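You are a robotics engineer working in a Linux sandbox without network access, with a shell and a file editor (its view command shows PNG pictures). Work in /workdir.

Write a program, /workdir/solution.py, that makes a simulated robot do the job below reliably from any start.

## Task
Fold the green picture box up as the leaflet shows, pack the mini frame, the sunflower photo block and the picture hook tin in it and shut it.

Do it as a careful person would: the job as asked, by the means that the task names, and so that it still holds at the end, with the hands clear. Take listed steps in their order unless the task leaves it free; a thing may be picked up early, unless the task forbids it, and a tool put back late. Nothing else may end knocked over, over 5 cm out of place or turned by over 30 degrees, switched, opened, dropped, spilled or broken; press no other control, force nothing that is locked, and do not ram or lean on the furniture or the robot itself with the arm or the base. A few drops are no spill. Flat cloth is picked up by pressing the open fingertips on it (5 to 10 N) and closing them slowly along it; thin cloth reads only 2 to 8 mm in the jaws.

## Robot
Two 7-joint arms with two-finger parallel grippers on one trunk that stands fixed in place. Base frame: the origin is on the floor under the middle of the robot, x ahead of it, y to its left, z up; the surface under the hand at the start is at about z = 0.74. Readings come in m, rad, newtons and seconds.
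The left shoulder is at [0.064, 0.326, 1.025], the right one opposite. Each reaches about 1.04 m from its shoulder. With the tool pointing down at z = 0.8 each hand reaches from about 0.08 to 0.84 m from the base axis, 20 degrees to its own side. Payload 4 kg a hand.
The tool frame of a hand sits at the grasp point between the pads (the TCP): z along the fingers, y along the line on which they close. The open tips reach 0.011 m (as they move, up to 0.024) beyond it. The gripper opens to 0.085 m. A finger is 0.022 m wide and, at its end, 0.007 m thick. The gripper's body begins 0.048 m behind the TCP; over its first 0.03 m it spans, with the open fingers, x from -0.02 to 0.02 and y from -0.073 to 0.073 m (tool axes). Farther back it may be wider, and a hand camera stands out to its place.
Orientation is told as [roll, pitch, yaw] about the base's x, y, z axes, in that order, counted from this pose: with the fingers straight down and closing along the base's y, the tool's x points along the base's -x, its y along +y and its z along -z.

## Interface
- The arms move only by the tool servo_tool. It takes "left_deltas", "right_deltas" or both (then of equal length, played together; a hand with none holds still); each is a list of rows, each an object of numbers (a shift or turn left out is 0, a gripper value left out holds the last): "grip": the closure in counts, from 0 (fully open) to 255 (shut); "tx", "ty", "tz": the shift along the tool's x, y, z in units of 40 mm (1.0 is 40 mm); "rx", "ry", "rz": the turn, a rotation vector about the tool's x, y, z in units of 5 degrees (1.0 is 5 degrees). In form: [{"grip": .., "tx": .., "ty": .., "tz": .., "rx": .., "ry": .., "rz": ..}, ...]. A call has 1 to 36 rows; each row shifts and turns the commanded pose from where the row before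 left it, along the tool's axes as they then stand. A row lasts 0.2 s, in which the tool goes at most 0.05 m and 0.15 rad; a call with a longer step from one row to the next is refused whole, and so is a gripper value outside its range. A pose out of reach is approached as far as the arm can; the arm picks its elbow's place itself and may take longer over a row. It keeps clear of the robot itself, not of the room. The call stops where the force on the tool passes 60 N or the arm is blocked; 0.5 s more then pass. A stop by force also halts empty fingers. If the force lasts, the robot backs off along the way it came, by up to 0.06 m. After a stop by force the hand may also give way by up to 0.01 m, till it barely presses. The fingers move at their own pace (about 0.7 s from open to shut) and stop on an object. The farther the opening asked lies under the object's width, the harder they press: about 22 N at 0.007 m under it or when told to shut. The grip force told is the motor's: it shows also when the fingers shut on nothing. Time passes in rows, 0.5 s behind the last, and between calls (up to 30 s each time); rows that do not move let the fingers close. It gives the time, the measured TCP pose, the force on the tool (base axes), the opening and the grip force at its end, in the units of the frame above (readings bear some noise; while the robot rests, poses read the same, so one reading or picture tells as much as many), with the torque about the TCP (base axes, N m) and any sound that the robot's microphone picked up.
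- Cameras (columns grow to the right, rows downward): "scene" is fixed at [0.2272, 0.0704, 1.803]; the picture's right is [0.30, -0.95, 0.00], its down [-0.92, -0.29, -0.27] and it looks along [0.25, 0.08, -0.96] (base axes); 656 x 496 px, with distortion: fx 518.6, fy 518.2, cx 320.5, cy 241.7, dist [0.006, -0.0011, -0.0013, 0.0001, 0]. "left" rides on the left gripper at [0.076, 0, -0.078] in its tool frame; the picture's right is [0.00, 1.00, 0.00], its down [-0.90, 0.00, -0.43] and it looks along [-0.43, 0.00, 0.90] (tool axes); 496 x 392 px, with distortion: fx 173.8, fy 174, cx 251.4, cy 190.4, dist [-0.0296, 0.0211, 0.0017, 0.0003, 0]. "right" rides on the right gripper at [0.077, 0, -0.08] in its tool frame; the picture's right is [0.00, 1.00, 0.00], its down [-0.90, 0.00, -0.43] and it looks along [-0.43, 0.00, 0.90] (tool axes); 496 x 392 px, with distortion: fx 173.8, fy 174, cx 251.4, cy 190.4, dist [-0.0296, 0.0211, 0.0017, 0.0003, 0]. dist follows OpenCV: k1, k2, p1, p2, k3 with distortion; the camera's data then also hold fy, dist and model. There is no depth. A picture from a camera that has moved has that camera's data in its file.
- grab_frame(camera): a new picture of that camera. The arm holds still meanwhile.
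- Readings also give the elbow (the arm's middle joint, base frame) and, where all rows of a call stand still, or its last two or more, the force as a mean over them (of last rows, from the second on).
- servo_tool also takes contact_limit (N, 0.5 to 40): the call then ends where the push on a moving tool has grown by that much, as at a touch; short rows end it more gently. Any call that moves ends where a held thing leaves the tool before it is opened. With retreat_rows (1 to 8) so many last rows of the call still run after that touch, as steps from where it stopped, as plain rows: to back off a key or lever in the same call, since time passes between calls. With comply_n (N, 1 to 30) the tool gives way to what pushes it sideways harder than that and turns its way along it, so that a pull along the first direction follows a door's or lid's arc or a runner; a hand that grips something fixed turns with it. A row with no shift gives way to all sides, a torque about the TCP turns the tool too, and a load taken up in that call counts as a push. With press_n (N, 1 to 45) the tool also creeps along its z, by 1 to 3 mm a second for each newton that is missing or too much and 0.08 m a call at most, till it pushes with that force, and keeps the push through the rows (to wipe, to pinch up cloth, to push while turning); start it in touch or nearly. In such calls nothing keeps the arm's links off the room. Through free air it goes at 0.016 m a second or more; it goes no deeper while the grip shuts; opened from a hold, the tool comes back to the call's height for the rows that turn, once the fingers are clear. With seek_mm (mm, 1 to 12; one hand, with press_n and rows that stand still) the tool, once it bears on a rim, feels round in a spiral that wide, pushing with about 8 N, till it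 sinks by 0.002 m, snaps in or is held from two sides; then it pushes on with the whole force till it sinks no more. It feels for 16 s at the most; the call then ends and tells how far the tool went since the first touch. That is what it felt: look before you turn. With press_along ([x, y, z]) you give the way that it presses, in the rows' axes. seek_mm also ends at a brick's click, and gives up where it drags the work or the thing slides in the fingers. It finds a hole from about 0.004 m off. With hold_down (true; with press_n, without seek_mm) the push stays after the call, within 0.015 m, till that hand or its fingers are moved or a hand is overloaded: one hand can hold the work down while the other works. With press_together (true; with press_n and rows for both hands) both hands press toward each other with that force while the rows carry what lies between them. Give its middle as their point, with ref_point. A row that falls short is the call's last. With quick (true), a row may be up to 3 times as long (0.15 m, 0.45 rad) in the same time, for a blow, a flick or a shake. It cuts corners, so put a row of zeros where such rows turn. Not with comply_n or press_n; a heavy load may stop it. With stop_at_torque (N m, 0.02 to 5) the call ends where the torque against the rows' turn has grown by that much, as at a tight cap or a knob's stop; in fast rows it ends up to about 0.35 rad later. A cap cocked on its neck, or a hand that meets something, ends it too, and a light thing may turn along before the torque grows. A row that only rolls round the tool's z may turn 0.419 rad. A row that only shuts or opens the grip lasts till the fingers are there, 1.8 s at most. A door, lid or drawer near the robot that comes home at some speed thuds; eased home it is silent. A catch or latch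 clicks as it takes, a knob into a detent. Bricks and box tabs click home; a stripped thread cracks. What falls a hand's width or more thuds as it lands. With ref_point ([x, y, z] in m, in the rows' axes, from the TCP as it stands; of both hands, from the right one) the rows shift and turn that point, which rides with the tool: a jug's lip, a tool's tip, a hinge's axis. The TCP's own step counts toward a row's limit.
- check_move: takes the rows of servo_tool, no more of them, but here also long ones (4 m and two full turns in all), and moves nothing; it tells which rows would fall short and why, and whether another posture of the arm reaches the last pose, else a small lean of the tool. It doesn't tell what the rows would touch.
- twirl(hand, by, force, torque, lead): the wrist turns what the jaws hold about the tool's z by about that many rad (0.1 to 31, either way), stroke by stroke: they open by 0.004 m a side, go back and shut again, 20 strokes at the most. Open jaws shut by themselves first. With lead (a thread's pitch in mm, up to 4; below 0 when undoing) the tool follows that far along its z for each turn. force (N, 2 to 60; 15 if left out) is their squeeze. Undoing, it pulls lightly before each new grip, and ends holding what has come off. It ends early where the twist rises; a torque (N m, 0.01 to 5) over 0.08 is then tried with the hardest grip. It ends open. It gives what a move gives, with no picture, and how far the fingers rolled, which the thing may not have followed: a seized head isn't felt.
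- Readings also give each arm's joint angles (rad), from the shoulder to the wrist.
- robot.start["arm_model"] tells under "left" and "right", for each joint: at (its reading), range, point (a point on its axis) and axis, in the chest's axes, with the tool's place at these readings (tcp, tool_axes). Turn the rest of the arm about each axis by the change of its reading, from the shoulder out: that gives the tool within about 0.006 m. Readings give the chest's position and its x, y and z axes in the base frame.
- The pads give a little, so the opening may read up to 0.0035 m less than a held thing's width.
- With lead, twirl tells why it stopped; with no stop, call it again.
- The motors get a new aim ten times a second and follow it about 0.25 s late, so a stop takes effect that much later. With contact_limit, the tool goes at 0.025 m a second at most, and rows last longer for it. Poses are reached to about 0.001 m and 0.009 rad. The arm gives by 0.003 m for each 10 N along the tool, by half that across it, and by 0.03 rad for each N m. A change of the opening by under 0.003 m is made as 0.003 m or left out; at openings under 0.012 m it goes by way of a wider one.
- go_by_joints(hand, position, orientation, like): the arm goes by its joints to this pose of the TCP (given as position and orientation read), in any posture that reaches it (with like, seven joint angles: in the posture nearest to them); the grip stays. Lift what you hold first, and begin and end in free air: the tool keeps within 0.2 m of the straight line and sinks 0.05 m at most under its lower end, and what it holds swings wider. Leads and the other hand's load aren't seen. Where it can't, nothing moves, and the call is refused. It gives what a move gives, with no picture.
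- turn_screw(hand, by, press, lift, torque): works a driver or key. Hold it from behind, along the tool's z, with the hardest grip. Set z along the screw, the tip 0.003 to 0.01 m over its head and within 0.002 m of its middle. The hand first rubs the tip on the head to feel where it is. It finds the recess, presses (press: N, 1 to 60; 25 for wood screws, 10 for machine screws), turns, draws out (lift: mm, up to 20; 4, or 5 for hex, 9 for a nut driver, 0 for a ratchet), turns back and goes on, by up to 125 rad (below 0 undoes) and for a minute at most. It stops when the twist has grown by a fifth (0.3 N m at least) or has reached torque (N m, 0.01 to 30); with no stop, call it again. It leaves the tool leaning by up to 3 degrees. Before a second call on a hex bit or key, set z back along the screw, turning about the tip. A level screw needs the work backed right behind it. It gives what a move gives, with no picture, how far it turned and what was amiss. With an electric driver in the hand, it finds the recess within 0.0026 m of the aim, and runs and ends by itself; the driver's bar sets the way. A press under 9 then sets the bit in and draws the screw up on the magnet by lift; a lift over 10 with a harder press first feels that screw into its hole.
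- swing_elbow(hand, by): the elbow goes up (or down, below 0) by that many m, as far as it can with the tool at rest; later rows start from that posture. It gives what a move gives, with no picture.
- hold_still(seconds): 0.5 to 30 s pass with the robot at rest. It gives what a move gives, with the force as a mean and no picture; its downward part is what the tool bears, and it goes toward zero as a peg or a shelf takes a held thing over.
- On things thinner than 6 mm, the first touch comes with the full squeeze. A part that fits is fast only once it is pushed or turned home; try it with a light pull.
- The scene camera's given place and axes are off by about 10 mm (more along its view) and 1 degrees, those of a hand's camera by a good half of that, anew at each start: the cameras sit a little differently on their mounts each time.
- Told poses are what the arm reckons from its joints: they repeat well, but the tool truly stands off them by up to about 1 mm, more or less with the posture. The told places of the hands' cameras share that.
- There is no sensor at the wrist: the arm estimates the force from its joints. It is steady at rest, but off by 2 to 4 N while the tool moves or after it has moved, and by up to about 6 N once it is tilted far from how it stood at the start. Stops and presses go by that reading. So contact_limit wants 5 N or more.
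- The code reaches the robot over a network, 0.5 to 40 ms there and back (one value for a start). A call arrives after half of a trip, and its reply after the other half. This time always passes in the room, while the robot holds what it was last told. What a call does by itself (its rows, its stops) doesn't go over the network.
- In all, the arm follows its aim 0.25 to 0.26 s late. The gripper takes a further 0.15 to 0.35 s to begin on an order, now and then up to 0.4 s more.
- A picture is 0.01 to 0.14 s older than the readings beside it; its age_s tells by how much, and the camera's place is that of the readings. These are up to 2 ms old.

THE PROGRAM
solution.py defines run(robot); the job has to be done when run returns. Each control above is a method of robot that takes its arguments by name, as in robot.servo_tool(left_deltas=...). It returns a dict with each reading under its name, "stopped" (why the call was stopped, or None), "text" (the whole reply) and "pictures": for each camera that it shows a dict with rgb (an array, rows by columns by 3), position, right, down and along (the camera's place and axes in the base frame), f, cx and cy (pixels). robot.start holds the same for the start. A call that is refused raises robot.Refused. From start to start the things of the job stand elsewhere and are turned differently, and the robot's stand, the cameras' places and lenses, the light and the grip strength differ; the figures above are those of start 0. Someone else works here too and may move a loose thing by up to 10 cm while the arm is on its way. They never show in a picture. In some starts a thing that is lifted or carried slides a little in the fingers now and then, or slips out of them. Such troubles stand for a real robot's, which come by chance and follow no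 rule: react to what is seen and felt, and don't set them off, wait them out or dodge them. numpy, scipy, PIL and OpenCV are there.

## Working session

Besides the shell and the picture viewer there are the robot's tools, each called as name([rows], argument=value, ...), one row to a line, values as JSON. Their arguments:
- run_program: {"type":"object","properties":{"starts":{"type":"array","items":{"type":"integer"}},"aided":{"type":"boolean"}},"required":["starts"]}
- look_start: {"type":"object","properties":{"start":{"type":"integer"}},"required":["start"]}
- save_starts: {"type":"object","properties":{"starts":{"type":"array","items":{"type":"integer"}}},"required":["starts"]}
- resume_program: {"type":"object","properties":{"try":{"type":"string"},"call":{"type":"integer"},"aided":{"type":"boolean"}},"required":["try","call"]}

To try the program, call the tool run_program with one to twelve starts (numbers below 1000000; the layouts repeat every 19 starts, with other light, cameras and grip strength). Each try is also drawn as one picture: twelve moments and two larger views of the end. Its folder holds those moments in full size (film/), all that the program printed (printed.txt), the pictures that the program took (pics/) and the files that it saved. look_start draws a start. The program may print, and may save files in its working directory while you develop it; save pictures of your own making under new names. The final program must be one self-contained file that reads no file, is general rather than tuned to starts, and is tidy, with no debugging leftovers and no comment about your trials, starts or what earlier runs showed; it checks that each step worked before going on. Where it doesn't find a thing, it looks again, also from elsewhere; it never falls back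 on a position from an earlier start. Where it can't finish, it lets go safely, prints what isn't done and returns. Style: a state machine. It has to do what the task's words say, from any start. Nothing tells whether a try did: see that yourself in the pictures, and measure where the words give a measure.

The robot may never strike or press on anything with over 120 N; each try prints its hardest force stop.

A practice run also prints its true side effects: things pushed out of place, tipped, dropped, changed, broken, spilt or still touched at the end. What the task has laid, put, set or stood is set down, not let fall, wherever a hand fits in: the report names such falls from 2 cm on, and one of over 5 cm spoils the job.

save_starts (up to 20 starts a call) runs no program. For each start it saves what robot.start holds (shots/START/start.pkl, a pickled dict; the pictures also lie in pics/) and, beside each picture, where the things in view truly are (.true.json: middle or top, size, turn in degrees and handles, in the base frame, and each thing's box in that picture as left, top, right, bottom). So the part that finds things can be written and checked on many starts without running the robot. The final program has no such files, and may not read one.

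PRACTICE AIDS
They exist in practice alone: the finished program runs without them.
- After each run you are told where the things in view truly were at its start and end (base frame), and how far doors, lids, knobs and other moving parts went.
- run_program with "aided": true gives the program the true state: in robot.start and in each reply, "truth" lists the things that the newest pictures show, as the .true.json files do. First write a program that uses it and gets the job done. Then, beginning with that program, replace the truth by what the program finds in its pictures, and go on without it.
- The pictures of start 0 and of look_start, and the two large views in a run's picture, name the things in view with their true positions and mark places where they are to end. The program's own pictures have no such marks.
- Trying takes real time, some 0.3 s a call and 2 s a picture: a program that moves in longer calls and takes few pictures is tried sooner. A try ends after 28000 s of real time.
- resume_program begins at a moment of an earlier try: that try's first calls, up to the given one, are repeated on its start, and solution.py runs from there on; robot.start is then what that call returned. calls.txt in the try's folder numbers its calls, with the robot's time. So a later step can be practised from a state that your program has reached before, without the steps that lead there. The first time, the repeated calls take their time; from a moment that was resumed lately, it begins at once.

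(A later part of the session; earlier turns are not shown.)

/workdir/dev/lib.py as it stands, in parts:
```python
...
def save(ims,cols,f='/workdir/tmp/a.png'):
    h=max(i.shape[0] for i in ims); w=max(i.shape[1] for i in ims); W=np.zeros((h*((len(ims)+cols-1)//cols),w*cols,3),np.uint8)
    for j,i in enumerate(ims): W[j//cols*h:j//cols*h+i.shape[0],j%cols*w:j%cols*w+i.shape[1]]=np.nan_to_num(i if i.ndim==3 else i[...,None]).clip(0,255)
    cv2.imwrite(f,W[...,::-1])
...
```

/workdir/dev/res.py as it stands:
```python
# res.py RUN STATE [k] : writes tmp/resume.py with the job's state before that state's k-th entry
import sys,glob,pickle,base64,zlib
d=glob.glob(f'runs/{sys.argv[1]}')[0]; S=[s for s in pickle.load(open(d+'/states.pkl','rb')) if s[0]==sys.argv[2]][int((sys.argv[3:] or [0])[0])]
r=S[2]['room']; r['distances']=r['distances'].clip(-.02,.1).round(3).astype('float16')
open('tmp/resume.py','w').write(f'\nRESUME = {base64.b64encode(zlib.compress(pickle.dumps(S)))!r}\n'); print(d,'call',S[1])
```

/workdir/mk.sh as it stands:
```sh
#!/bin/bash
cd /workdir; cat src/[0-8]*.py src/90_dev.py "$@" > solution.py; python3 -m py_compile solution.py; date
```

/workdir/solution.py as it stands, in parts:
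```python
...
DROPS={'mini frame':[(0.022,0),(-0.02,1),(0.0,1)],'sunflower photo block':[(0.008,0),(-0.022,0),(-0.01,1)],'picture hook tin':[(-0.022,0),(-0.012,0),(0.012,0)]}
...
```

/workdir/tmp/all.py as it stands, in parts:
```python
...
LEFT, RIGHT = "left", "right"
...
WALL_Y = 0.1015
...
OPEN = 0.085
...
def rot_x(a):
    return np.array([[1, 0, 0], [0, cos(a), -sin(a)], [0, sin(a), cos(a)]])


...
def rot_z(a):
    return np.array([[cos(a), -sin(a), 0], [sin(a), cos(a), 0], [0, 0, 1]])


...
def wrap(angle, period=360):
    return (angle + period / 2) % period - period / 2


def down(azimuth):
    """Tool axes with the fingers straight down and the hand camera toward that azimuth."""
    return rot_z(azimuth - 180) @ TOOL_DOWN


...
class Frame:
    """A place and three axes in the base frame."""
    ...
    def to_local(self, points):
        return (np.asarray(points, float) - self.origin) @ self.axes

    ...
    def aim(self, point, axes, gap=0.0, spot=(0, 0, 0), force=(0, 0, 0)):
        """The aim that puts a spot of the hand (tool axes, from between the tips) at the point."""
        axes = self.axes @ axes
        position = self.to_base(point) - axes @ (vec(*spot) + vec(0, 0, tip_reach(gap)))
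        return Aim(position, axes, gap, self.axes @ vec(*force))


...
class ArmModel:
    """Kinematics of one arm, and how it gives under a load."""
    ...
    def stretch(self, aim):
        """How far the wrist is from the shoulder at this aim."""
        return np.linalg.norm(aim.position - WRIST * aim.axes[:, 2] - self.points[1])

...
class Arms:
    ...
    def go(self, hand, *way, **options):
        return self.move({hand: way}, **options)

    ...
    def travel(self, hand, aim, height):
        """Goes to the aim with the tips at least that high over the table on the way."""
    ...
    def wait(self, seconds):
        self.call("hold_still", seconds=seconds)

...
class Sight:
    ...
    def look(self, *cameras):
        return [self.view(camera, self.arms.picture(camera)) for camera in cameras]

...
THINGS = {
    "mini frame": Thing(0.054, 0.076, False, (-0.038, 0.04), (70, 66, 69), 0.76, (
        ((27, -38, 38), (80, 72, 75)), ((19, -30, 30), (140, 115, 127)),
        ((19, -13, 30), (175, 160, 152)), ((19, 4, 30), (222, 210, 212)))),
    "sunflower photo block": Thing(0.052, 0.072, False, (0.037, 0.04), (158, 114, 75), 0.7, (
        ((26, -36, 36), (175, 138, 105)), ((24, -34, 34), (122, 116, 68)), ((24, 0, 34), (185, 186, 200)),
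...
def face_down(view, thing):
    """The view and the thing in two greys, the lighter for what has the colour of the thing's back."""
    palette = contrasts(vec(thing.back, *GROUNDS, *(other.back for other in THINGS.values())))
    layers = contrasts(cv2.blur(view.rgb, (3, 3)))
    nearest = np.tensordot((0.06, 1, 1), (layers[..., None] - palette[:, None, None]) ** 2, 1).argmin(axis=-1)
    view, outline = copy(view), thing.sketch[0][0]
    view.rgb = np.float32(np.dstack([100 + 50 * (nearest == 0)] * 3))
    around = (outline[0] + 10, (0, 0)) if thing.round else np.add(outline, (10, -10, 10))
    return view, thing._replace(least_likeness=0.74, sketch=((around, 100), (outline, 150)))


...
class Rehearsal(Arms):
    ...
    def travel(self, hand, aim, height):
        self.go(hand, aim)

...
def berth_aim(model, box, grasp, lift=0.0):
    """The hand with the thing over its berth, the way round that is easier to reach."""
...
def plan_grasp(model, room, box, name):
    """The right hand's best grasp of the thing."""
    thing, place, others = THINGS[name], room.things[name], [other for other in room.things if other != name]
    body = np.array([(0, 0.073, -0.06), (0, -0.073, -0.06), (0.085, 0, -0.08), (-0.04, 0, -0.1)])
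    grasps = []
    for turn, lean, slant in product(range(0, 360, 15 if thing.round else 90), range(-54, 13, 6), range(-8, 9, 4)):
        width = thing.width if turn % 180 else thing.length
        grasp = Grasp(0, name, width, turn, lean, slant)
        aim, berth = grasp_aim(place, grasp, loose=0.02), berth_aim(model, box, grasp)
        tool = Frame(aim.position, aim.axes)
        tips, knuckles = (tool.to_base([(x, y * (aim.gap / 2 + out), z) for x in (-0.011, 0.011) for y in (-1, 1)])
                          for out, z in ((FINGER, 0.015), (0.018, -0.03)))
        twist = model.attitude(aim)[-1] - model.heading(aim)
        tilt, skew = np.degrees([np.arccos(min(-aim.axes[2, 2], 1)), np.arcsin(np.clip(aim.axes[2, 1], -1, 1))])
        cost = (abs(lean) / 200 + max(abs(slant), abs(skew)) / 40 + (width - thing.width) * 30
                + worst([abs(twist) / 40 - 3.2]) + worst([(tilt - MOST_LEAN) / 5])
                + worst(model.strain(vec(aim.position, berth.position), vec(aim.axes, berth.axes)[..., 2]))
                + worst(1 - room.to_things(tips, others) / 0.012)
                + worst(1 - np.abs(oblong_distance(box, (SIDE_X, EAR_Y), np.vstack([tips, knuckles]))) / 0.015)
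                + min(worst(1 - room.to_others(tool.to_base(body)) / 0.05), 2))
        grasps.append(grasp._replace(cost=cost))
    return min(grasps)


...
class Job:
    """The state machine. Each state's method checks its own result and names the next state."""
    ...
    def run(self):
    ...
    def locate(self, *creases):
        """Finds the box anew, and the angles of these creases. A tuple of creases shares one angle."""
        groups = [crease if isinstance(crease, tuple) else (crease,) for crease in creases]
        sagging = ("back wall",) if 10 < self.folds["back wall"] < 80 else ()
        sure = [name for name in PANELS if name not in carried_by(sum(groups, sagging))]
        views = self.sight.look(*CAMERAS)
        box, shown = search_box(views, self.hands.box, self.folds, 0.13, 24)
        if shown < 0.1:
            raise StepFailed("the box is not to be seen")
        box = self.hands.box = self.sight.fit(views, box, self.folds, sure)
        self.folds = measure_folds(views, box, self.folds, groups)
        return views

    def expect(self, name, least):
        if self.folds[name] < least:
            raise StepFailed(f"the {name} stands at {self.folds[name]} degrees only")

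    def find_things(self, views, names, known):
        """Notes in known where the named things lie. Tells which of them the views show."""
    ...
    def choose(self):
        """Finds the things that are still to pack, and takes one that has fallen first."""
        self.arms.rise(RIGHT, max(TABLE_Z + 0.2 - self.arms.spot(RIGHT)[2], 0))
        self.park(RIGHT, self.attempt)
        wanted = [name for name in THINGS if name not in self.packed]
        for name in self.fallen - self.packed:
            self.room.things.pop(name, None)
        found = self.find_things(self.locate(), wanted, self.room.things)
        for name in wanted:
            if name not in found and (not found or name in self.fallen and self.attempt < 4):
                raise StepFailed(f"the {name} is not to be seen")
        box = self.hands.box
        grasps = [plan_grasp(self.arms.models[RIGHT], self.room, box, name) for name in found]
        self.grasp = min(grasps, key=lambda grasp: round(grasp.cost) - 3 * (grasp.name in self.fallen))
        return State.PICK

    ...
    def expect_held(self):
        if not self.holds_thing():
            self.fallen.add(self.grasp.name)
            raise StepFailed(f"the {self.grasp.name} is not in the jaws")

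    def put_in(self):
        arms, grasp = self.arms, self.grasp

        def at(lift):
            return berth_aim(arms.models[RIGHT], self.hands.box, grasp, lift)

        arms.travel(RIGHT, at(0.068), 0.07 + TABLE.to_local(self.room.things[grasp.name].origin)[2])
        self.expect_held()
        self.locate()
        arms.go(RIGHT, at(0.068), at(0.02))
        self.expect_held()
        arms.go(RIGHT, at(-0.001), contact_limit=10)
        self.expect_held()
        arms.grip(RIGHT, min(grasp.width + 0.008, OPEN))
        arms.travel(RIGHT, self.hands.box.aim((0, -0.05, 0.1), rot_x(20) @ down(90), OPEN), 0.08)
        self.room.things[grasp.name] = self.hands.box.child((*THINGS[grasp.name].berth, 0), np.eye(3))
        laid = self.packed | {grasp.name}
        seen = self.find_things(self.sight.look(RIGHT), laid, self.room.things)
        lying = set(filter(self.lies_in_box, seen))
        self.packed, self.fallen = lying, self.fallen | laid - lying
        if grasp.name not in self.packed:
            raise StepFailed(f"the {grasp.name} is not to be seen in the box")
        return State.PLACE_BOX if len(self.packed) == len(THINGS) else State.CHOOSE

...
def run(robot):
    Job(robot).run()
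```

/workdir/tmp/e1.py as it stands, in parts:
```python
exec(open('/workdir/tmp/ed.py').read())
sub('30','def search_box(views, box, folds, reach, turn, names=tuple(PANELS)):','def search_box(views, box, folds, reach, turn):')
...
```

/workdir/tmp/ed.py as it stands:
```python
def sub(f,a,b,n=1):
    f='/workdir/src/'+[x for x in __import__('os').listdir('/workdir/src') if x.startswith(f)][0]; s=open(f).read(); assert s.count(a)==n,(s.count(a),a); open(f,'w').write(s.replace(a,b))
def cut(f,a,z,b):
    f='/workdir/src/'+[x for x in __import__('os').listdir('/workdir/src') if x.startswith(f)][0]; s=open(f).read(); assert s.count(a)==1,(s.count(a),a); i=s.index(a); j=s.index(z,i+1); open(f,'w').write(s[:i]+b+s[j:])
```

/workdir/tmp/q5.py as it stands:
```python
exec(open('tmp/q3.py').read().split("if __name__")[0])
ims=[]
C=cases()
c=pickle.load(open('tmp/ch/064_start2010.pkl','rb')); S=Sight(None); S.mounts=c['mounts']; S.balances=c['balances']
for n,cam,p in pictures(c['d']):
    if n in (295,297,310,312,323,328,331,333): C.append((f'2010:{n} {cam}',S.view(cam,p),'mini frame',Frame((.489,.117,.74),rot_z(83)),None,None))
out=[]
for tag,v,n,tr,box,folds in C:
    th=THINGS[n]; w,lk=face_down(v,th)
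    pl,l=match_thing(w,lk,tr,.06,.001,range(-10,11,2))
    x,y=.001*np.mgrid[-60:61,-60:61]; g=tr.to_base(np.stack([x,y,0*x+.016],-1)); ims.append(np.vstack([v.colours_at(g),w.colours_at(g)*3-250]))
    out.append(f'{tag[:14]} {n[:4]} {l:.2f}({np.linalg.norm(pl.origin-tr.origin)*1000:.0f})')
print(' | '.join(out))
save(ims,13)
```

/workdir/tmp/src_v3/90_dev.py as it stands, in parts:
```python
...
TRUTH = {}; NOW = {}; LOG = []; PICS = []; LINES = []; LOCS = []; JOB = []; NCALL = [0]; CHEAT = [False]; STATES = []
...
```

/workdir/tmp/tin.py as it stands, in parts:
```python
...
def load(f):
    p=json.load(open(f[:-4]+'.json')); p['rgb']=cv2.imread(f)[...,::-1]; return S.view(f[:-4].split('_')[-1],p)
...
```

```bash
cd /workdir && export OMP_NUM_THREADS=1 OPENBLAS_NUM_THREADS=1; cat > tmp/e.py <<'E'
exec(open('/workdir/tmp/ed.py').read())
sub('32','(158, 114, 75)','(160, 118, 81)')
sub('32','least_likeness=0.74','least_likeness=0.76')
E
python3 tmp/e.py; python3 tmp/q5.py | tr '|' '\n' | grep sunf | tr '\n' '|'; grep -n "start" runs/058_start33/printed.txt; python3 dev/res.py 058_start33 CHOOSE; cat > tmp/x2.py <<'E'

_put=Job.put_in
def put_in(j):
    A=j.arms; g=j.grasp; n=g.name; M=A.models[RIGHT]; box=j.hands.box
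    print('  holds',n[:4],[round(float(x),2) for x in g[3:]],'cost',round(g.cost,1))
    if not DROPS[n]:
        r=_put(j); t=TRUTH[n]; print('  laid',box.to_local(t['centre']).round(3),t['tilt']); return r
    off,moving=DROPS[n].pop(0)
    b=berth_aim(M,box,g,0.068); y0=THINGS[n].berth[1]; tw=RNG.uniform(-50,50)*moving
    def at(y,gap=None): return b._replace(position=b.position+box.axes[:,1]*(y-y0),gap=gap or b.gap,axes=rot_z(tw)@b.axes)
    A.travel(RIGHT,at(-.1+off-(.12 if moving else .02)),0.1); w=g.width+.01
    if moving: A.go(RIGHT,at(-.1+off-.05),at(-.1+off+.06,w))
    else: A.go(RIGHT,at(-.1+off)); A.go(RIGHT,*[at(-.1+off,w)]*3)
    A.wait(.5); j.sight.look('scene',RIGHT); t=TRUTH[n]; print(n[:4],off,moving,'->',box.to_local(t['centre']).round(3),t['yaw'],t['tilt'])
    if t['tilt']>100: DROPS[n].clear()
    for k in [k for k in VIS[0]]: VIS[0][k]=min(VIS[0][k],1)
    j.expect_held()
Job.put_in=put_in
VIS=[]; _C=Counter
def Counter(): VIS.append(_C()); return VIS[-1]
RNG=np.random.default_rng(2)
E
echo "DROPS={'mini frame':[(0.022,0),(0.03,1),(-0.01,0)],'sunflower photo block':[(-0.022,0),(0.02,1),(-0.009,0)],'picture hook tin':[(-0.022,0),(0.0,1),(0.012,0)]}" > tmp/x3.py; ./mk.sh tmp/resume.py tmp/x2.py tmp/x3.py
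```

```text
 066:56 scene r sunf 0.82(2) | 066:57 right r sunf 0.99(1) | 066:58 scene l sunf 0.88(2) | 066:60 right l sunf 0.56(1) | 066:61 right h sunf 0.95(2) | 066:62 right h sunf 0.96(2) | 066:63 scene l sunf 0.40(52) | 066:65 right l sunf 0.61(12) | 066:66 right p sunf 0.99(1) | 066:67 right h sunf 0.91(1) | 066:68 right h sunf 0.89(1) |runs/058_start33 call 230
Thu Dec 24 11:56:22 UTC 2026
```

resume_program(try="058_start33", call=230, aided=true)

```text
start 33: the program ran to its end; ended at 1504 s after 271 calls; force stops 0; side effects: none; picture: runs/067_start33/film.png
truly, at the start (base frame, m): green picture box middle [0.455, 0.093, 0.741], turned -18.0 degrees; mini frame middle [0.441, -0.227, 0.748], turned 90.0 degrees; green picture box inside top [0.455, 0.095, 0.743], turned -18.0 degrees; sunflower photo block middle [0.564, -0.21, 0.748], turned -175.0 degrees; picture hook tin middle [0.629, -0.077, 0.748], turned -111.0 degrees; green picture box back wall middle [0.494, 0.215, 0.741], turned to -0.0 degrees (shut 90.0, open 0.0); mantel clock middle [0.6, -0.395, 0.809], turned -90.0 degrees; green picture box right front ear middle [0.532, -0.066, 0.741], turned to -0.0 degrees (shut 90.0, open 0.0); green picture box lid middle [0.532, 0.332, 0.741], turned to 0.0 degrees (shut 90.0, open 0.0); green picture box left back ear middle [0.377, 0.252, 0.741], turned to 0.0 degrees (shut 90.0, open 0.0); green picture box right back ear middle [0.611, 0.176, 0.741], turned to 0.0 degrees (shut 90.0, open 0.0); green picture box inner wall middle [0.396, -0.085, 0.741], turned to 0.0 degrees (shut 90.0, open 0.0); green picture box wall top middle [0.405, -0.057, 0.741], turned to -0.0 degrees (shut 90.0, open 0.0);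 green picture box left lid wing middle [0.426, 0.37, 0.741], turned to 0.0 degrees (shut 90.0, open 0.0); green picture box right lid wing middle [0.641, 0.3, 0.741], turned to 0.0 degrees (shut 90.0, open 0.0); green picture box front wall middle [0.415, -0.029, 0.741], turned to -0.0 degrees (shut 90.0, open 0.0)
truly, at the end (base frame, m): green picture box middle [0.425, 0.086, 0.741], turned -12.0 degrees; mini frame middle [0.36, 0.026, 0.778], turned 168.0 degrees; green picture box inside top [0.425, 0.087, 0.743], turned -12.0 degrees; sunflower photo block middle [0.457, -0.054, 0.776], turned -20.0 degrees; picture hook tin middle [0.419, 0.053, 0.751], turned -54.0 degrees; green picture box lid flap middle [0.464, 0.278, 0.971], turned to 55.1 degrees (shut 90.0, open 0.0); green picture box left lid wing middle [0.366, 0.26, 0.872], turned to 88.8 degrees (shut 90.0, open 0.0); small spray bottle trigger middle [0.779, -0.391, 0.92], turned to -0.0 degrees (shut 0.0, open 20.0); green picture box lid middle [0.46, 0.26, 0.862], turned to 37.3 degrees (shut 90.0, open 0.0); winding key middle [0.65, -0.395, 0.818], turned to 0.0 degrees (shut 0.0, open 360.0); mantel clock middle [0.6, -0.395, 0.809], turned -90.0 degrees; green picture box right lid wing middle [0.547, 0.223, 0.872], turned to 90.3 degrees (shut 90.0, open 0.0); small spray bottle middle [0.79, -0.42, 0.852], turned -70.0 degrees; green picture box left back ear middle [0.378, 0.195, 0.768], turned to 91.5 degrees (shut 90.0, open 0.0); green picture box back wall middle [0.45, 0.207, 0.756], turned to 33.4 degrees (shut 90.0, open 0.0); felt buffing block middle [0.61, -0.53, 0.757], turned -10.0 degrees
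truly, parts that move: green picture box back wall turns from 90 (shut) to 0 (open) degrees: -0 at the start, -1.2 to 82.7 on the way, 33.4 at the end; green picture box right front ear turns from 90 (shut) to 0 (open) degrees: -0 at the start, -16.6 to 144.7 on the way, 89.6 at the end; green picture box lid turns from 90 (shut) to 0 (open) degrees: 0 at the start, -0.2 to 49.4 on the way, 37.3 at the end; green picture box left back ear turns from 90 (shut) to 0 (open) degrees: 0 at the start, -27.1 to 156 on the way, 91.5 at the end; green picture box right back ear turns from 90 (shut) to 0 (open) degrees: 0 at the start, -16.6 to 154.2 on the way, 90.4 at the end; green picture box inner wall turns from 90 (shut) to 0 (open) degrees: 0 at the start, 0 to 121.5 on the way, 87.5 at the end; green picture box wall top turns from 90 (shut) to 0 (open) degrees: -0 at the start, -0 to 92.4 on the way, 91.7 at the end; green picture box left lid wing turns from 90 (shut) to 0 (open) degrees: 0 at the start, -0.8 to 151.2 on the way, 88.8 at the end
  holds mini [270.0, 0.0, 0.0] cost 0.0
mini 0.022 0 -> [-0.038 -0.074  0.038] 168.0 56
Could not lay them in the box: the mini frame is not in the jaws
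Could not find the things to pack: the mini frame is not to be seen
Could not find the things to pack: the mini frame is not to be seen
Could not find the things to pack: the mini frame is not to be seen
  holds sunf [270.0, 0.0, 0.0] cost 0.0
sunf -0.022 0 -> [ 0.026 -0.128  0.034] 170.0 55
Could not lay them in the box: the sunflower photo block is not in the jaws
Could not find the things to pack: the mini frame is not to be seen
Could not find the things to pack: the mini frame is not to be seen
Could not find the things to pack: the mini frame is not to be seen
  holds sunf [90.0, -18.0, 0.0] cost 0.1
sunf 0.02 1 -> [ 0.059 -0.13   0.036] -20.0 90
Could not lay them in the box: the sunflower photo block is not in the jaws
Could not find the things to pack: the mini frame is not to be seen
Could not find the things to pack: the mini frame is not to be seen
Could not find the things to pack: the mini frame is not to be seen
  holds pict [0.0, 0.0, 0.0] cost 0.0
pict -0.022 0 -> [ 0.006 -0.174  0.008] -142.0 180
Could not lay them in the box: the picture hook tin is not in the jaws
Could not find the things to pack: the mini frame is not to be seen
Could not find the things to pack: the mini frame is not to be seen
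Could not find the things to pack: the mini frame is not to be seen
  holds pict [0.0, 0.0, 0.0] cost 0.0
  laid [ 0.    -0.033  0.011] 180
Could not find the things to pack: the mini frame is not to be seen
Could not find the things to pack: the mini frame is not to be seen
Could not find the things to pack: the sunflower photo block is not to be seen
Could not find the things to pack: the mini frame is not to be seen
Could not find the things to pack: the mini frame is not to be seen
Could not find the things to pack: the mini frame is not to be seen
Not done: find the things to pack; pick them up; lay them in the box; make room for shutting the box; shut the lid.
Not packed: mini frame, sunflower photo block.
final Ns=89 Fs=89 NF=90 FF=90 NB=92 FB=90 fw=90 wt=92 iw=88 bw=33 lid=37 Nw=89 Fw=90 fl=55
```

```bash
cd /workdir && export OMP_NUM_THREADS=1 OPENBLAS_NUM_THREADS=1; cat > tmp/q1.py <<'E'
exec(open('dev/lib.py').read())
P=pickle.load(open('runs/067_start33/pics.pkl','rb'))
sel=P[-18:-15]+P[-13:-12]+P[-10:-9]+P[-7:-6]
save([cv2.resize(p[3]['rgb'],(496,392)) for p in sel],3)
E
python3 tmp/q1.py
```

```text
(no output)
```

View /workdir/tmp/a.png

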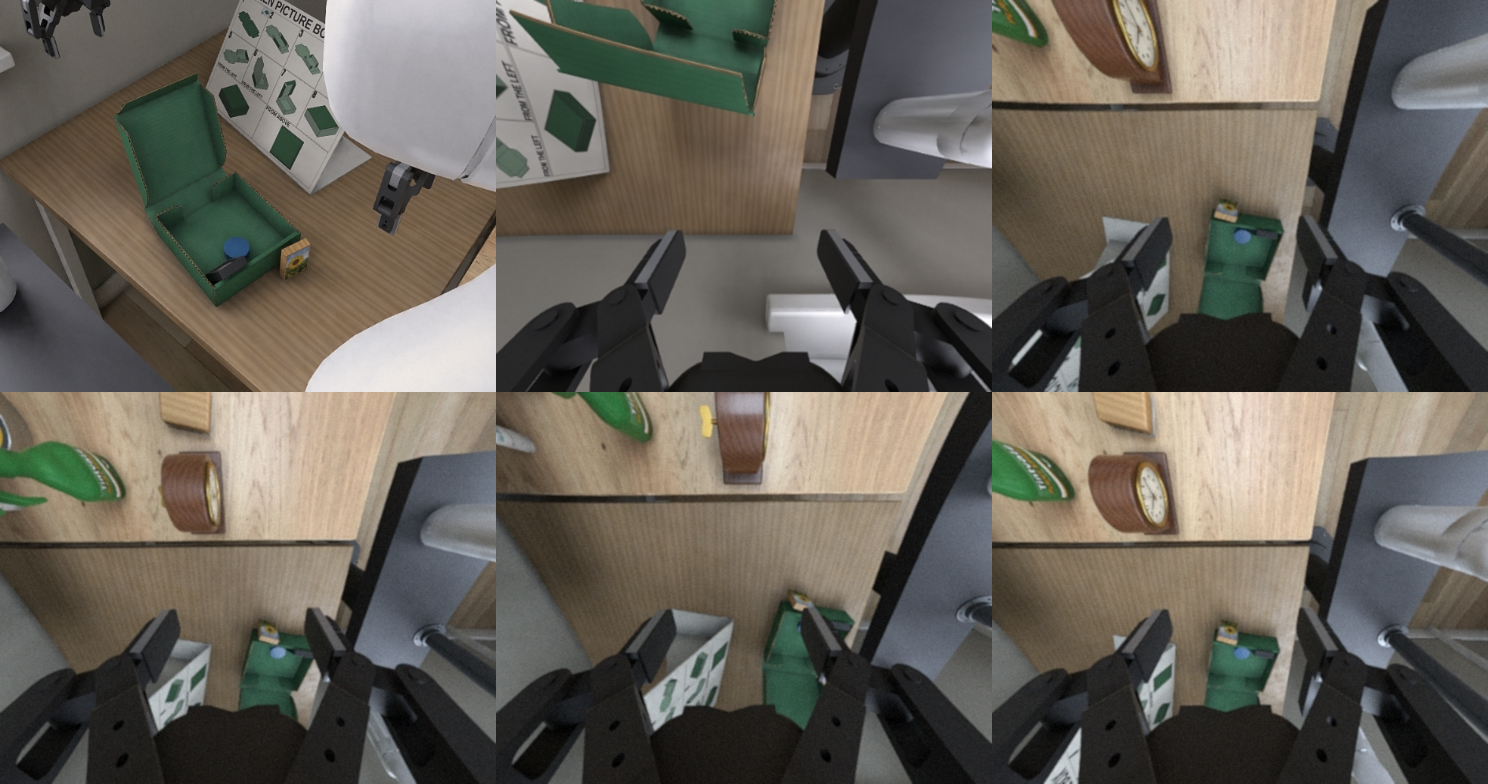

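```bash
cd /workdir && export OMP_NUM_THREADS=1 OPENBLAS_NUM_THREADS=1; cat > tmp/e.py <<'E'
exec(open('/workdir/tmp/ed.py').read())
cut('60','''        wanted = [name for name in THINGS if name not in self.packed]
''','''        for name in wanted:''','''        views, wanted = self.locate(), [name for name in THINGS if name not in self.packed]
        box, lost = self.hands.box, self.fallen - self.packed
        if lost:
            self.room.things = {name: place for name, place in self.room.things.items() if name not in lost}
            for way in (-1, 1):
                self.arms.travel(RIGHT, box.aim((0, 0.06 * way - WALL_Y, 0.1), down(90 * way), OPEN), 0.1)
                views += self.sight.look(RIGHT)
        found = self.find_things(views, wanted, self.room.things)
''')
sub('60','''name in self.fallen and self.attempt < 4):''','''name in lost and self.attempt < 3):''')
sub('60','''        box = self.hands.box
        grasps = [''','''        grasps = [''')
sub('60','3 * (grasp.name in self.fallen)','3 * (grasp.name in lost)')
E
python3 tmp/e.py; ./mk.sh tmp/resume.py tmp/x2.py tmp/x3.py; python3 - <<'E'
exec(open('dev/lib.py').read())
st=pickle.load(open('shots/0/start.pkl','rb')); 
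for f in sorted(glob.glob('tmp/ch/06[23]*.pkl')):
    c=pickle.load(open(f,'rb')); box=Frame(*c['box']); k=int(c['d'].split('start')[1])%19
    st=pickle.load(open(f'shots/{k}/start.pkl','rb')); M=ArmModel(st['arm_model']['right'],np.array(st['chest position']))
    print(k,box.origin[:2],[round(M.stretch(box.aim((0, 0.06 * way - WALL_Y, 0.1), down(90 * way), OPEN)),3) for way in (-1,1)],end='; ')
E
```

```text
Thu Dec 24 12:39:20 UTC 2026
16 [0.52 0.19] [np.float64(0.6), np.float64(0.682)]; 17 [0.55 0.15] [np.float64(0.594), np.float64(0.675)]; 18 [0.51 0.18] [np.float64(0.589), np.float64(0.672)]; 0 [0.53 0.25] [np.float64(0.65), np.float64(0.731)]; 1 [0.51 0.18] [np.float64(0.579), np.float64(0.667)]; 2 [0.52 0.23] [np.float64(0.588), np.float64(0.702)]; 3 [0.52 0.13] [np.float64(0.561), np.float64(0.637)]; 4 [0.5  0.32] [np.float64(0.668), np.float64(0.766)]; 5 [0.58 0.25] [np.float64(0.703), np.float64(0.77)]; 6 [0.52 0.13] [np.float64(0.567), np.float64(0.641)]; 7 [0.51 0.25] [np.float64(0.632), np.float64(0.719)]; 8 [0.48 0.26] [np.float64(0.604), np.float64(0.704)]; 9 [0.48 0.21] [np.float64(0.553), np.float64(0.667)]; 10 [0.5 0.1] [np.float64(0.505), np.float64(0.595)]; 11 [0.53 0.2 ] [np.float64(0.618), np.float64(0.695)]; 12 [0.55 0.24] [np.float64(0.615), np.float64(0.726)]; 13 [0.54 0.19] [np.float64(0.615), np.float64(0.694)]; 14 [0.42 0.03] [np.float64(0.403), np.float64(0.498)]; 15 [0.49 0.19] [np.float64(0.566), np.float64(0.657)]; 
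```

```bash
cd /workdir && export OMP_NUM_THREADS=1 OPENBLAS_NUM_THREADS=1; cat > tmp/e.py <<'E'
exec(open('/workdir/tmp/ed.py').read())
cut('60','''            for way in (-1, 1):
''','''        found = self.find_things(views, wanted''','''            aside = 0.025 * wrap(self.attempt - 1, 3)
            views += self.look_from((aside, -0.16, 0.1), down(-90)) + self.look_inside(aside)
''')
sub('60','''        arms.travel(RIGHT, self.hands.box.aim((0, -0.05, 0.1), rot_x(20) @ down(90), OPEN), 0.08)
''','')
sub('60','self.find_things(self.sight.look(RIGHT), laid,','self.find_things(self.look_inside(), laid,')
sub('60','''    def expect(self, name, least):''','''    def look_from(self, point, axes):
        """The right hand's view from that place over the box."""
        self.arms.travel(RIGHT, self.hands.box.aim(point, axes, OPEN), 0.08)
        return self.sight.look(RIGHT)

    def look_inside(self, aside=0):
        return self.look_from((aside, -0.05, 0.1), rot_x(20) @ down(90))

    def expect(self, name, least):''')
E
python3 tmp/e.py; ./mk.sh tmp/resume.py tmp/x2.py tmp/x3.py
```

```text
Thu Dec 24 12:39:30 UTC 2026
```

resume_program(try="058_start33", call=230, aided=true)

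```text
start 33: the program ran to its end; ended at 1333 s after 308 calls; force stops 0; side effects: none; picture: runs/068_start33/film.png
truly, at the start (base frame, m): green picture box middle [0.455, 0.093, 0.741], turned -18.0 degrees; mini frame middle [0.441, -0.227, 0.748], turned 90.0 degrees; green picture box inside top [0.455, 0.095, 0.743], turned -18.0 degrees; sunflower photo block middle [0.564, -0.21, 0.748], turned -175.0 degrees; picture hook tin middle [0.629, -0.077, 0.748], turned -111.0 degrees; green picture box back wall middle [0.494, 0.215, 0.741], turned to -0.0 degrees (shut 90.0, open 0.0); mantel clock middle [0.6, -0.395, 0.809], turned -90.0 degrees; green picture box right front ear middle [0.532, -0.066, 0.741], turned to -0.0 degrees (shut 90.0, open 0.0); green picture box lid middle [0.532, 0.332, 0.741], turned to 0.0 degrees (shut 90.0, open 0.0); green picture box left back ear middle [0.377, 0.252, 0.741], turned to 0.0 degrees (shut 90.0, open 0.0); green picture box right back ear middle [0.611, 0.176, 0.741], turned to 0.0 degrees (shut 90.0, open 0.0); green picture box inner wall middle [0.396, -0.085, 0.741], turned to 0.0 degrees (shut 90.0, open 0.0); green picture box wall top middle [0.405, -0.057, 0.741], turned to -0.0 degrees (shut 90.0, open 0.0); green picture box left lid wing middle [0.426, 0.37, 0.741], turned to 0.0 degrees (shut 90.0, open 0.0); green picture box right lid wing middle [0.641, 0.3, 0.741], turned to 0.0 degrees (shut 90.0, open 0.0); green picture box front wall middle [0.415, -0.029, 0.741], turned to -0.0 degrees (shut 90.0, open 0.0)
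truly, at the end (base frame, m): green picture box wall top middle [0.406, -0.01, 0.794], turned to 90.8 degrees (shut 90.0, open 0.0); green picture box lid middle [0.428, 0.091, 0.792], turned to 92.0 degrees (shut 90.0, open 0.0); green picture box front wall middle [0.406, -0.014, 0.768], turned to 89.5 degrees (shut 90.0, open 0.0); green picture box inner wall middle [0.407, -0.007, 0.768], turned to 88.4 degrees (shut 90.0, open 0.0); green picture box lid flap middle [0.408, -0.003, 0.768], turned to 88.1 degrees (shut 90.0, open 0.0); green picture box back wall middle [0.447, 0.186, 0.768], turned to 89.4 degrees (shut 90.0, open 0.0); green picture box right front ear middle [0.472, -0.024, 0.768], turned to 89.6 degrees (shut 90.0, open 0.0); green picture box right lid wing middle [0.517, 0.07, 0.771], turned to 90.3 degrees (shut 90.0, open 0.0); green picture box left lid wing middle [0.336, 0.107, 0.771], turned to 88.8 degrees (shut 90.0, open 0.0); green picture box left side middle [0.332, 0.106, 0.768], turned to 89.4 degrees (shut 90.0, open 0.0); green picture box right side middle [0.521, 0.066, 0.768], turned to 89.4 degrees (shut 90.0, open 0.0); green picture box leaflet middle [0.771, 0.215, 0.873], turned -102.0 degrees
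truly, parts that move: green picture box back wall turns from 90 (shut) to 0 (open) degrees: -0 at the start, -0 to 90.5 on the way, 89.4 at the end; green picture box right front ear turns from 90 (shut) to 0 (open) degrees: -0 at the start, -0 to 89.6 on the way, 89.6 at the end; green picture box lid turns from 90 (shut) to 0 (open) degrees: 0 at the start, 0 to 92 on the way, 92 at the end; green picture box left back ear turns from 90 (shut) to 0 (open) degrees: 0 at the start, 0 to 91.6 on the way, 90.1 at the end; green picture box right back ear turns from 90 (shut) to 0 (open) degrees: 0 at the start, 0 to 90.5 on the way, 89.6 at the end; green picture box inner wall turns from 90 (shut) to 0 (open) degrees: 0 at the start, 0 to 88.4 on the way, 88.4 at the end; green picture box wall top turns from 90 (shut) to 0 (open) degrees: -0 at the start, -0 to 91.7 on the way, 90.8 at the end; green picture box left lid wing turns from 90 (shut) to 0 (open) degrees: 0 at the start, 0 to 88.8 on the way, 88.8 at the end
  holds mini [270.0, 0.0, 0.0] cost 0.0
mini 0.022 0 -> [-0.037 -0.075  0.039] 168.0 57
Could not lay them in the box: the mini frame is not in the jaws
  holds mini [270.0, -36.0, 4.0] cost 0.4
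Could not lay them in the box: the right hand does not reach
The right hand did not come free: the right hand does not reach
Could not find the things to pack: it found no way there; nothing moved
The right hand did not come free: the right hand does not reach
Could not find the things to pack: it found no way there; nothing moved
The right hand did not come free: the right hand does not reach
Could not find the things to pack: it found no way there; nothing moved
  holds mini [270.0, 0.0, 0.0] cost 0.0
mini -0.01 0 -> [-0.039 -0.17   0.008] 166.0 180
Could not lay them in the box: the mini frame is not in the jaws
  holds mini [270.0, 0.0, 0.0] cost 0.0
  laid [-0.038  0.039  0.011] 180
  holds sunf [270.0, 0.0, 0.0] cost 0.0
sunf -0.022 0 -> [ 0.012 -0.133  0.033] 173.0 51
Could not lay them in the box: the sunflower photo block is not in the jaws
  holds sunf [270.0, 12.0, 0.0] cost 0.1
sunf 0.02 1 -> [ 0.1   -0.164  0.008] 61.0 180
Could not lay them in the box: the sunflower photo block is not in the jaws
  holds sunf [90.0, 0.0, 0.0] cost 0.0
  laid [0.038 0.041 0.011] 180
  holds pict [0.0, 0.0, 0.0] cost 0.0
pict -0.022 0 -> [-0.001 -0.124  0.025] 40.0 81
Could not lay them in the box: the picture hook tin is not in the jaws
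  holds pict [75.0, -42.0, 4.0] cost 0.3
Could not lay them in the box: the right hand does not reach
  holds pict [90.0, 0.0, 0.0] cost 0.0
pict 0.012 0 -> [-0.002 -0.052  0.011] -19.0 180
Could not lay them in the box: the picture hook tin is not in the jaws
  holds pict [75.0, 0.0, 0.0] cost 0.0
  laid [ 0.001 -0.031  0.011] 180
The box is folded, packed and shut.
final Ns=89 Fs=89 NF=90 FF=90 NB=90 FB=90 fw=90 wt=91 iw=88 bw=89 lid=92 Nw=89 Fw=90 fl=88
```

```bash
cd /workdir && grep -n "does not reach" runs/068_start33/trace.txt; awk 'NR>=28 && NR<=62' runs/068_start33/trace.txt | cut -c1-330; n=$(grep -n "does not reach" runs/068_start33/trace.txt | tail -1 | cut -d: -f1); sed -n "$((n-8)),$((n+8))p" runs/068_start33/trace.txt | cut -c1-330
```

```text
264 pic right NF=90
265 657s pick:1711  |r -36.7,-69.0,116.7 F-2,2,1 g85.1
266 658s hover:1698  |r -37.2,-69.3,107.3 F-1,2,2 g85.1
268 663s hover:1698  |r -36.7,-69.2,66.1 F-3,1,1 g85.1
270 668s pick:1717  |r -36.7,-71.3,42.6 F-2,-0,0 g73.9
271 670s pick:1719  |r -37.0,-74.1,38.8 F-2,-0,-1 g54.9
272 674s run:1416  |r -34.0,-185.2,107.3 F3,1,0 g54.3
   >> right hand out of reach, approached as far as the arm can: row 12 (row 12: joint 4 at its end (1 is at the shoulder); short by 0.006 m and 0.052 rad)  [0.152, 0.333, -0.328, 2.527, 0.792, -0.272, -0.23]
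273 675s let_go:1447  |l -102.4,278.9,319.7 F-1,-1,-1 g85.1
274 676s let_go:1448  |l -102.4,278.9,319.7 F-1,-0,-1 g85.1
275 682s let_go:1446  |r -32.6,-184.0,81.0 F4,-0,-1 g54.3
   >> right hand out of reach, approached as far as the arm can: row 2 (row 2: joint 4 at its end (1 is at the shoulder); short by 0.028 m and 0.0 rad)  [-0.443, 1.093, -1.491, 2.532, -1.183, -0.904, 1.824]
== CHOOSE try 2 after call 275
276 684s choose:1675  |r -32.3,-183.8,199.7 F2,2,-0 g54.3
!! it found no way there; nothing moved
278 685s let_go:1447  |l -102.4,278.9,319.7 F-1,-0,-1 g85.1
279 686s let_go:1448  |l -102.4,278.9,319.7 F-1,-1,-2 g85.1
280 692s let_go:1446  |r -30.9,-182.8,67.0 F2,-2,1 g54.3
   >> right hand out of reach, approached as far as the arm can: row 5 (row 5: joint 4 at its end (1 is at the shoulder); short by 0.034 m and 0.0 rad)  [-0.422, 1.176, -1.491, 2.531, -1.159, -0.979, 1.838]
== CHOOSE try 3 after call 280
281 693s choose:1675  |r -30.9,-182.8,200.2 F3,-0,0 g54.3
!! it found no way there; nothing moved
283 695s let_go:1447  |l -102.4,278.9,319.7 F-1,-1,-1 g85.1
284 696s let_go:1448  |l -102.4,278.9,319.7 F-1,-1,-1 g85.1
285 702s let_go:1446  |r -30.1,-181.2,44.8 F1,2,-0 g54.3
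   >> right hand out of reach, approached as far as the arm can: row 5 (row 5: joint 4 at its end (1 is at the shoulder); short by 0.012 m and 0.0 rad)  [-0.401, 1.312, -1.491, 2.531, -1.112, -1.091, 1.866]
== CHOOSE try 4 after call 285
286 704s choose:1675  |r -29.5,-181.4,200.8 F2,0,2 g54.3
!! it found no way there; nothing moved
288 706s let_go:1447  |l -102.4,279.0,319.7 F-1,-1,-1 g85.1
289 706s let_go:1448  |l -102.4,279.0,319.7 F-1,-1,-1 g85.1
290 715s let_go:1446  |r -27.2,-178.2,9.2 F3,0,-1 g54.0
   >> stopped in row 6 (right hand): the force on the tool changed by as much as was asked; the commanded pose now lies on the row's line, as far along as the tool got  [-0.382, 1.548, -1.503, 2.531, -1.012, -1.283, 1.936]
291 717s let_go:1447  |r -28.3,-181.7,15.2 F2,-0,-0 g79.2
292 718s let_go:1448  |r -28.2,-182.0,124.9 F5,-0,0 g79.2sed: invalid option -- '8'
Usage: sed [OPTION]... {script-only-if-no-other-script} [input-file]...

  -n, --quiet, --silent
                 suppress automatic printing of pattern space
      --debug
                 annotate program execution
  -e script, --expression=script
                 add the script to the commands to be executed
  -f script-file, --file=script-file
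                 add the contents of script-file to the commands to be executed
  --follow-symlinks
                 follow symlinks when processing in place
  -i[SUFFIX], --in-place[=SUFFIX]
                 edit files in place (makes backup if SUFFIX supplied)
  -l N, --line-length=N
                 specify the desired line-wrap length for the 'l' command
  --posix
                 disable all GNU extensions.
  -E, -r, --regexp-extended
                 use extended regular expressions in the script
                 (for portability use POSIX -E).
  -s, --separate
                 consider files as separate rather than as a single,
                 continuous long stream.
      --sandbox
                 operate in sandbox mode (disable e/r/w commands).
  -u, --unbuffered
                 load minimal amounts of data from the input files and flush
                 the output buffers more often
  -z, --null-data
                 separate lines by NUL characters
      --help     display this help and exit
      --version  output version information and exit

If no -e, --expression, -f, or --file option is given, then the first
non-option argument is taken as the sed script to interpret.  All
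remaining arguments are names of input files; if no input files are
specified, then the standard input is read.

GNU sed home page: <https://www.gnu.org/software/sed/>.
General help using GNU software: <https://www.gnu.org/gethelp/>.
```

```bash
cd /workdir && cat > tmp/x3.py <<'E'
DROPS={}
def experiment(j):
    global RNG
    RNG=np.random.default_rng(int(abs(j.robot.start['pictures']['scene']['position'][0])*1e4))
    for n in THINGS: DROPS[n]=[(round(RNG.uniform(-.035,.045),3),int(RNG.random()<.7))]
    j.run()
    print([ (j.hands.box.to_local(TRUTH[n]['centre']).round(3).tolist(),TRUTH[n]['tilt']) for n in THINGS if n not in j.packed])
E
sed -i "s/^    print('  holds'.*/    if n in j.fallen: print('  holds',[round(float(x)) for x in g[3:]],round(g.cost,1))/" tmp/x2.py; ./mk.sh tmp/x2.py tmp/x3.py
```

```text
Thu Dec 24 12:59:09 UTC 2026
```

run_program(starts=[42,43,38,50,45,46,48,41], aided=true)

```text
start 42: the program ran to its end; ended at 1120 s after 436 calls; force stops 0; side effects: none; picture: runs/069_start42/film.png
truly, at the start (base frame, m): green picture box middle [0.597, 0.294, 0.741], turned -7.0 degrees; mini frame middle [0.484, -0.004, 0.748], turned 146.0 degrees; green picture box inside top [0.597, 0.296, 0.743], turned -7.0 degrees; sunflower photo block middle [0.636, -0.077, 0.748], turned -18.0 degrees; picture hook tin middle [0.804, -0.032, 0.748], turned 157.0 degrees; green picture box left side middle [0.475, 0.31, 0.741], turned to 0.0 degrees (shut 90.0, open 0.0); green picture box left front ear middle [0.458, 0.183, 0.741], turned to -0.0 degrees (shut 90.0, open 0.0); green picture box left back ear middle [0.492, 0.436, 0.741], turned to 0.0 degrees (shut 90.0, open 0.0); green picture box front wall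 middle [0.58, 0.167, 0.741], turned to -0.0 degrees (shut 90.0, open 0.0); green picture box inner wall middle [0.573, 0.108, 0.741], turned to 0.0 degrees (shut 90.0, open 0.0); green picture box wall top middle [0.576, 0.137, 0.741], turned to -0.0 degrees (shut 90.0, open 0.0); green picture box back wall middle [0.614, 0.421, 0.741], turned to -0.0 degrees (shut 90.0, open 0.0); mantel clock middle [0.7, -0.295, 0.809], turned -90.0 degrees; winding key middle [0.75, -0.295, 0.818], turned to 0.0 degrees (shut 0.0, open 360.0); green picture box right side middle [0.719, 0.278, 0.741], turned to 0.0 degrees (shut 90.0, open 0.0); green picture box left lid wing middle [0.518, 0.561, 0.741], turned to 0.0 degrees (shut 90.0, open 0.0)
truly, at the end (base frame, m): green picture box middle [0.5, 0.262, 0.741], turned -4.0 degrees; mini frame middle [0.466, 0.301, 0.751], turned 177.0 degrees; green picture box inside top [0.501, 0.263, 0.743], turned -4.0 degrees; sunflower photo block middle [0.54, 0.299, 0.751], turned -3.0 degrees; picture hook tin middle [0.495, 0.133, 0.748], turned -151.0 degrees; green picture box wall top middle [0.494, 0.163, 0.795], turned to 88.1 degrees (shut 90.0, open 0.0); green picture box front wall middle [0.494, 0.16, 0.768], turned to 89.5 degrees (shut 90.0, open 0.0); green picture box inner wall middle [0.495, 0.167, 0.769], turned to 91.1 degrees (shut 90.0, open 0.0); green picture box left front ear middle [0.427, 0.168, 0.768], turned to 89.6 degrees (shut 90.0, open 0.0); green picture box lid flap middle [0.513, 0.46, 0.97], turned to 55.7 degrees (shut 90.0, open 0.0); green picture box left lid wing middle [0.42, 0.427, 0.872], turned to 94.7 degrees (shut 90.0, open 0.0); green picture box right side middle [0.597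, 0.256, 0.768], turned to 89.1 degrees (shut 90.0, open 0.0); green picture box left side middle [0.404, 0.268, 0.768], turned to 89.1 degrees (shut 90.0, open 0.0); green picture box lid middle [0.512, 0.44, 0.862], turned to 36.2 degrees (shut 90.0, open 0.0); green picture box right back ear middle [0.574, 0.356, 0.768], turned to 89.2 degrees (shut 90.0, open 0.0); green picture box left back ear middle [0.439, 0.364, 0.768], turned to 90.0 degrees (shut 90.0, open 0.0)
truly, parts that move: green picture box left side turns from 90 (shut) to 0 (open) degrees: 0 at the start, 0 to 145.6 on the way, 89.1 at the end; green picture box left front ear turns from 90 (shut) to 0 (open) degrees: -0 at the start, -26 to 146.5 on the way, 89.6 at the end; green picture box left back ear turns from 90 (shut) to 0 (open) degrees: 0 at the start, -25.9 to 154.6 on the way, 90 at the end; green picture box front wall turns from 90 (shut) to 0 (open) degrees: -0 at the start, -0 to 92.8 on the way, 89.5 at the end; green picture box inner wall turns from 90 (shut) to 0 (open) degrees: 0 at the start, 0 to 123.5 on the way, 91.1 at the end; green picture box wall top turns from 90 (shut) to 0 (open) degrees: -0 at the start, -0 to 90.4 on the way, 88.1 at the end; green picture box back wall turns from 90 (shut) to 0 (open) degrees: -0 at the start, -0.5 to 83.4 on the way, 33.7 at the end; winding key turns from 0 (shut) to 360 (open) degrees: 0 at the start, 0 to 0 on the way, 0 at the end
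mini -0.011 1 -> [-0.024 -0.151  0.008] -177.0 0
Could not lay them in the box: the mini frame is not in the jaws
  holds [270, -12, 0] 0.1
  laid [-0.041  0.038  0.011] 0
sunf 0.041 0 -> [ 0.036 -0.056  0.011] -4.0 0
Could not lay them in the box: the sunflower photo block is not in the jaws
  holds [90, -24, -4] 0.2
  laid [0.041 0.038 0.011] 0
pict -0.02 1 -> [ 0.002 -0.128  0.008] -151.0 0
Could not lay them in the box: the picture hook tin is not in the jaws
Could not pick them up: the picture hook tin is no longer there
Could not pick them up: the picture hook tin is no longer there
Could not pick them up: the picture hook tin is no longer there
Could not pick them up: the picture hook tin is no longer there
Could not pick them up: the picture hook tin is no longer there
Not done: find the things to pack; pick them up; lay them in the box; make room for shutting the box; shut the lid.
Not packed: picture hook tin.
[([0.001, -0.128, 0.008], 0)]
final Ns=89 Fs=89 NF=90 FF=90 NB=90 FB=89 fw=90 wt=88 iw=91 bw=34 lid=36 Nw=95 Fw=94 fl=56

start 43: the program ran to its end; ended at 1038 s after 435 calls; force stops 0; side effects: none; picture: runs/069_start43/film.png
truly, at the start (base frame, m): green picture box middle [0.647, 0.176, 0.741], turned 17.0 degrees; mini frame middle [0.537, -0.145, 0.748], turned 138.0 degrees; green picture box inside top [0.647, 0.177, 0.743], turned 17.0 degrees; sunflower photo block middle [0.647, -0.092, 0.748], turned 87.0 degrees; picture hook tin middle [0.75, -0.118, 0.748], turned -48.0 degrees; green picture box left back ear middle [0.492, 0.261, 0.741], turned to 0.0 degrees (shut 90.0, open 0.0); green picture box left side middle [0.529, 0.139, 0.741], turned to 0.0 degrees (shut 90.0, open 0.0); green picture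 box back wall middle [0.609, 0.298, 0.741], turned to -0.0 degrees (shut 90.0, open 0.0); green picture box left lid wing middle [0.464, 0.386, 0.741], turned to 0.0 degrees (shut 90.0, open 0.0); green picture box lid middle [0.573, 0.416, 0.741], turned to 0.0 degrees (shut 90.0, open 0.0); green picture box left front ear middle [0.567, 0.017, 0.741], turned to -0.0 degrees (shut 90.0, open 0.0); mantel clock middle [0.8, -0.345, 0.809], turned -90.0 degrees; green picture box right back ear middle [0.727, 0.334, 0.741], turned to 0.0 degrees (shut 90.0, open 0.0); green picture box front wall middle [0.685, 0.053, 0.741], turned to -0.0 degrees (shut 90.0, open 0.0); green picture box right side middle [0.765, 0.212, 0.741], turned to 0.0 degrees (shut 90.0, open 0.0); winding key middle [0.85, -0.345, 0.818], turned to 0.0 degrees (shut 0.0, open 360.0)
truly, at the end (base frame, m): green picture box middle [0.604, 0.143, 0.741], turned 14.0 degrees; green picture box wall top middle [0.629, 0.048, 0.795], turned to 86.8 degrees (shut 90.0, open 0.0); green picture box lid middle [0.603, 0.148, 0.794], turned to 90.5 degrees (shut 90.0, open 0.0); green picture box lid flap middle [0.627, 0.055, 0.772], turned to 89.6 degrees (shut 90.0, open 0.0); green picture box front wall middle [0.63, 0.044, 0.768], turned to 89.5 degrees (shut 90.0, open 0.0); green picture box inner wall middle [0.628, 0.051, 0.769], turned to 92.4 degrees (shut 90.0, open 0.0); green picture box back wall middle [0.579, 0.242, 0.768], turned to 89.5 degrees (shut 90.0, open 0.0); green picture box right front ear middle [0.694, 0.064, 0.768], turned to 89.6 degrees (shut 90.0, open 0.0); green picture box right lid wing middle [0.693, 0.167, 0.773], turned to 91.7 degrees (shut 90.0,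 open 0.0); green picture box left lid wing middle [0.516, 0.122, 0.773], turned to 92.3 degrees (shut 90.0, open 0.0); green picture box right side middle [0.698, 0.167, 0.768], turned to 89.2 degrees (shut 90.0, open 0.0); green picture box left side middle [0.511, 0.119, 0.768], turned to 89.2 degrees (shut 90.0, open 0.0); mantel clock middle [0.8, -0.345, 0.809], turned -90.0 degrees; green picture box leaflet middle [0.987, 0.179, 0.873], turned -77.0 degrees
truly, parts that move: green picture box left back ear turns from 90 (shut) to 0 (open) degrees: 0 at the start, -27 to 153.5 on the way, 89.6 at the end; green picture box left side turns from 90 (shut) to 0 (open) degrees: 0 at the start, 0 to 146 on the way, 89.2 at the end; green picture box back wall turns from 90 (shut) to 0 (open) degrees: -0 at the start, -0.3 to 90.5 on the way, 89.5 at the end; green picture box left lid wing turns from 90 (shut) to 0 (open) degrees: 0 at the start, -0.5 to 157.3 on the way, 92.3 at the end; green picture box lid turns from 90 (shut) to 0 (open) degrees: 0 at the start, -0.2 to 90.5 on the way, 90.5 at the end; green picture box left front ear turns from 90 (shut) to 0 (open) degrees: -0 at the start, -27 to 147.1 on the way, 89.6 at the end; green picture box right back ear turns from 90 (shut) to 0 (open) degrees: 0 at the start, -18.1 to 151.7 on the way, 89.6 at the end; green picture box front wall turns from 90 (shut) to 0 (open) degrees: -0 at the start, -0 to 93 on the way, 89.5 at the end
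mini 0.015 1 -> [-0.031 -0.121  0.037] -171.0 62
Could not lay them in the box: the mini frame is not in the jaws
  holds [90, -36, 0] 0.2
  laid [-0.041  0.038  0.011] 0
Could not lay them in the box: the right hand does not reach
  laid [0.042 0.039 0.011] 0
pict 0.009 0 -> [ 0.002 -0.051  0.011] 6.0 180
Could not lay them in the box: the picture hook tin is not in the jaws
  holds [105, -6, 0] 0.0
  laid [ 0.001 -0.032  0.011] 180
Could not shut the lid: stopped in row 15 (left hand): the arm was blocked; the commanded pose is now the measured one
The box is folded, packed and shut.
[]
final Ns=89 Fs=89 NF=90 FF=90 NB=90 FB=90 fw=90 wt=87 iw=92 bw=90 lid=90 Nw=92 Fw=92 fl=90

start 38: the program ran to its end; ended at 1009 s after 404 calls; force stops 0; side effects: none; picture: runs/069_start38/film.png
truly, at the start (base frame, m): green picture box middle [0.552, 0.218, 0.741], turned -10.0 degrees; mini frame middle [0.479, -0.131, 0.748], turned -62.0 degrees; green picture box inside top [0.553, 0.22, 0.743], turned -10.0 degrees; sunflower photo block middle [0.664, -0.159, 0.748], turned -14.0 degrees; picture hook tin middle [0.409, -0.04, 0.748], turned -66.0 degrees; green picture box left side middle [0.431, 0.24, 0.741], turned to 0.0 degrees (shut 90.0, open 0.0); green picture box front wall middle [0.529, 0.092, 0.741], turned to -0.0 degrees (shut 90.0, open 0.0); green picture box left front ear middle [0.408, 0.115, 0.741], turned to -0.0 degrees (shut 90.0, open 0.0); green picture box back wall middle [0.575, 0.344, 0.741], turned to -0.0 degrees (shut 90.0, open 0.0); green picture box left back ear middle [0.454, 0.366, 0.741], turned to 0.0 degrees (shut 90.0, open 0.0); green picture box wall top middle [0.524, 0.062, 0.741],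 turned to -0.0 degrees (shut 90.0, open 0.0); green picture box right side middle [0.673, 0.196, 0.741], turned to 0.0 degrees (shut 90.0, open 0.0); green picture box inner wall middle [0.518, 0.033, 0.741], turned to 0.0 degrees (shut 90.0, open 0.0); green picture box right front ear middle [0.65, 0.07, 0.741], turned to -0.0 degrees (shut 90.0, open 0.0); green picture box right back ear middle [0.696, 0.321, 0.741], turned to 0.0 degrees (shut 90.0, open 0.0); mantel clock middle [0.7, -0.345, 0.809], turned -90.0 degrees
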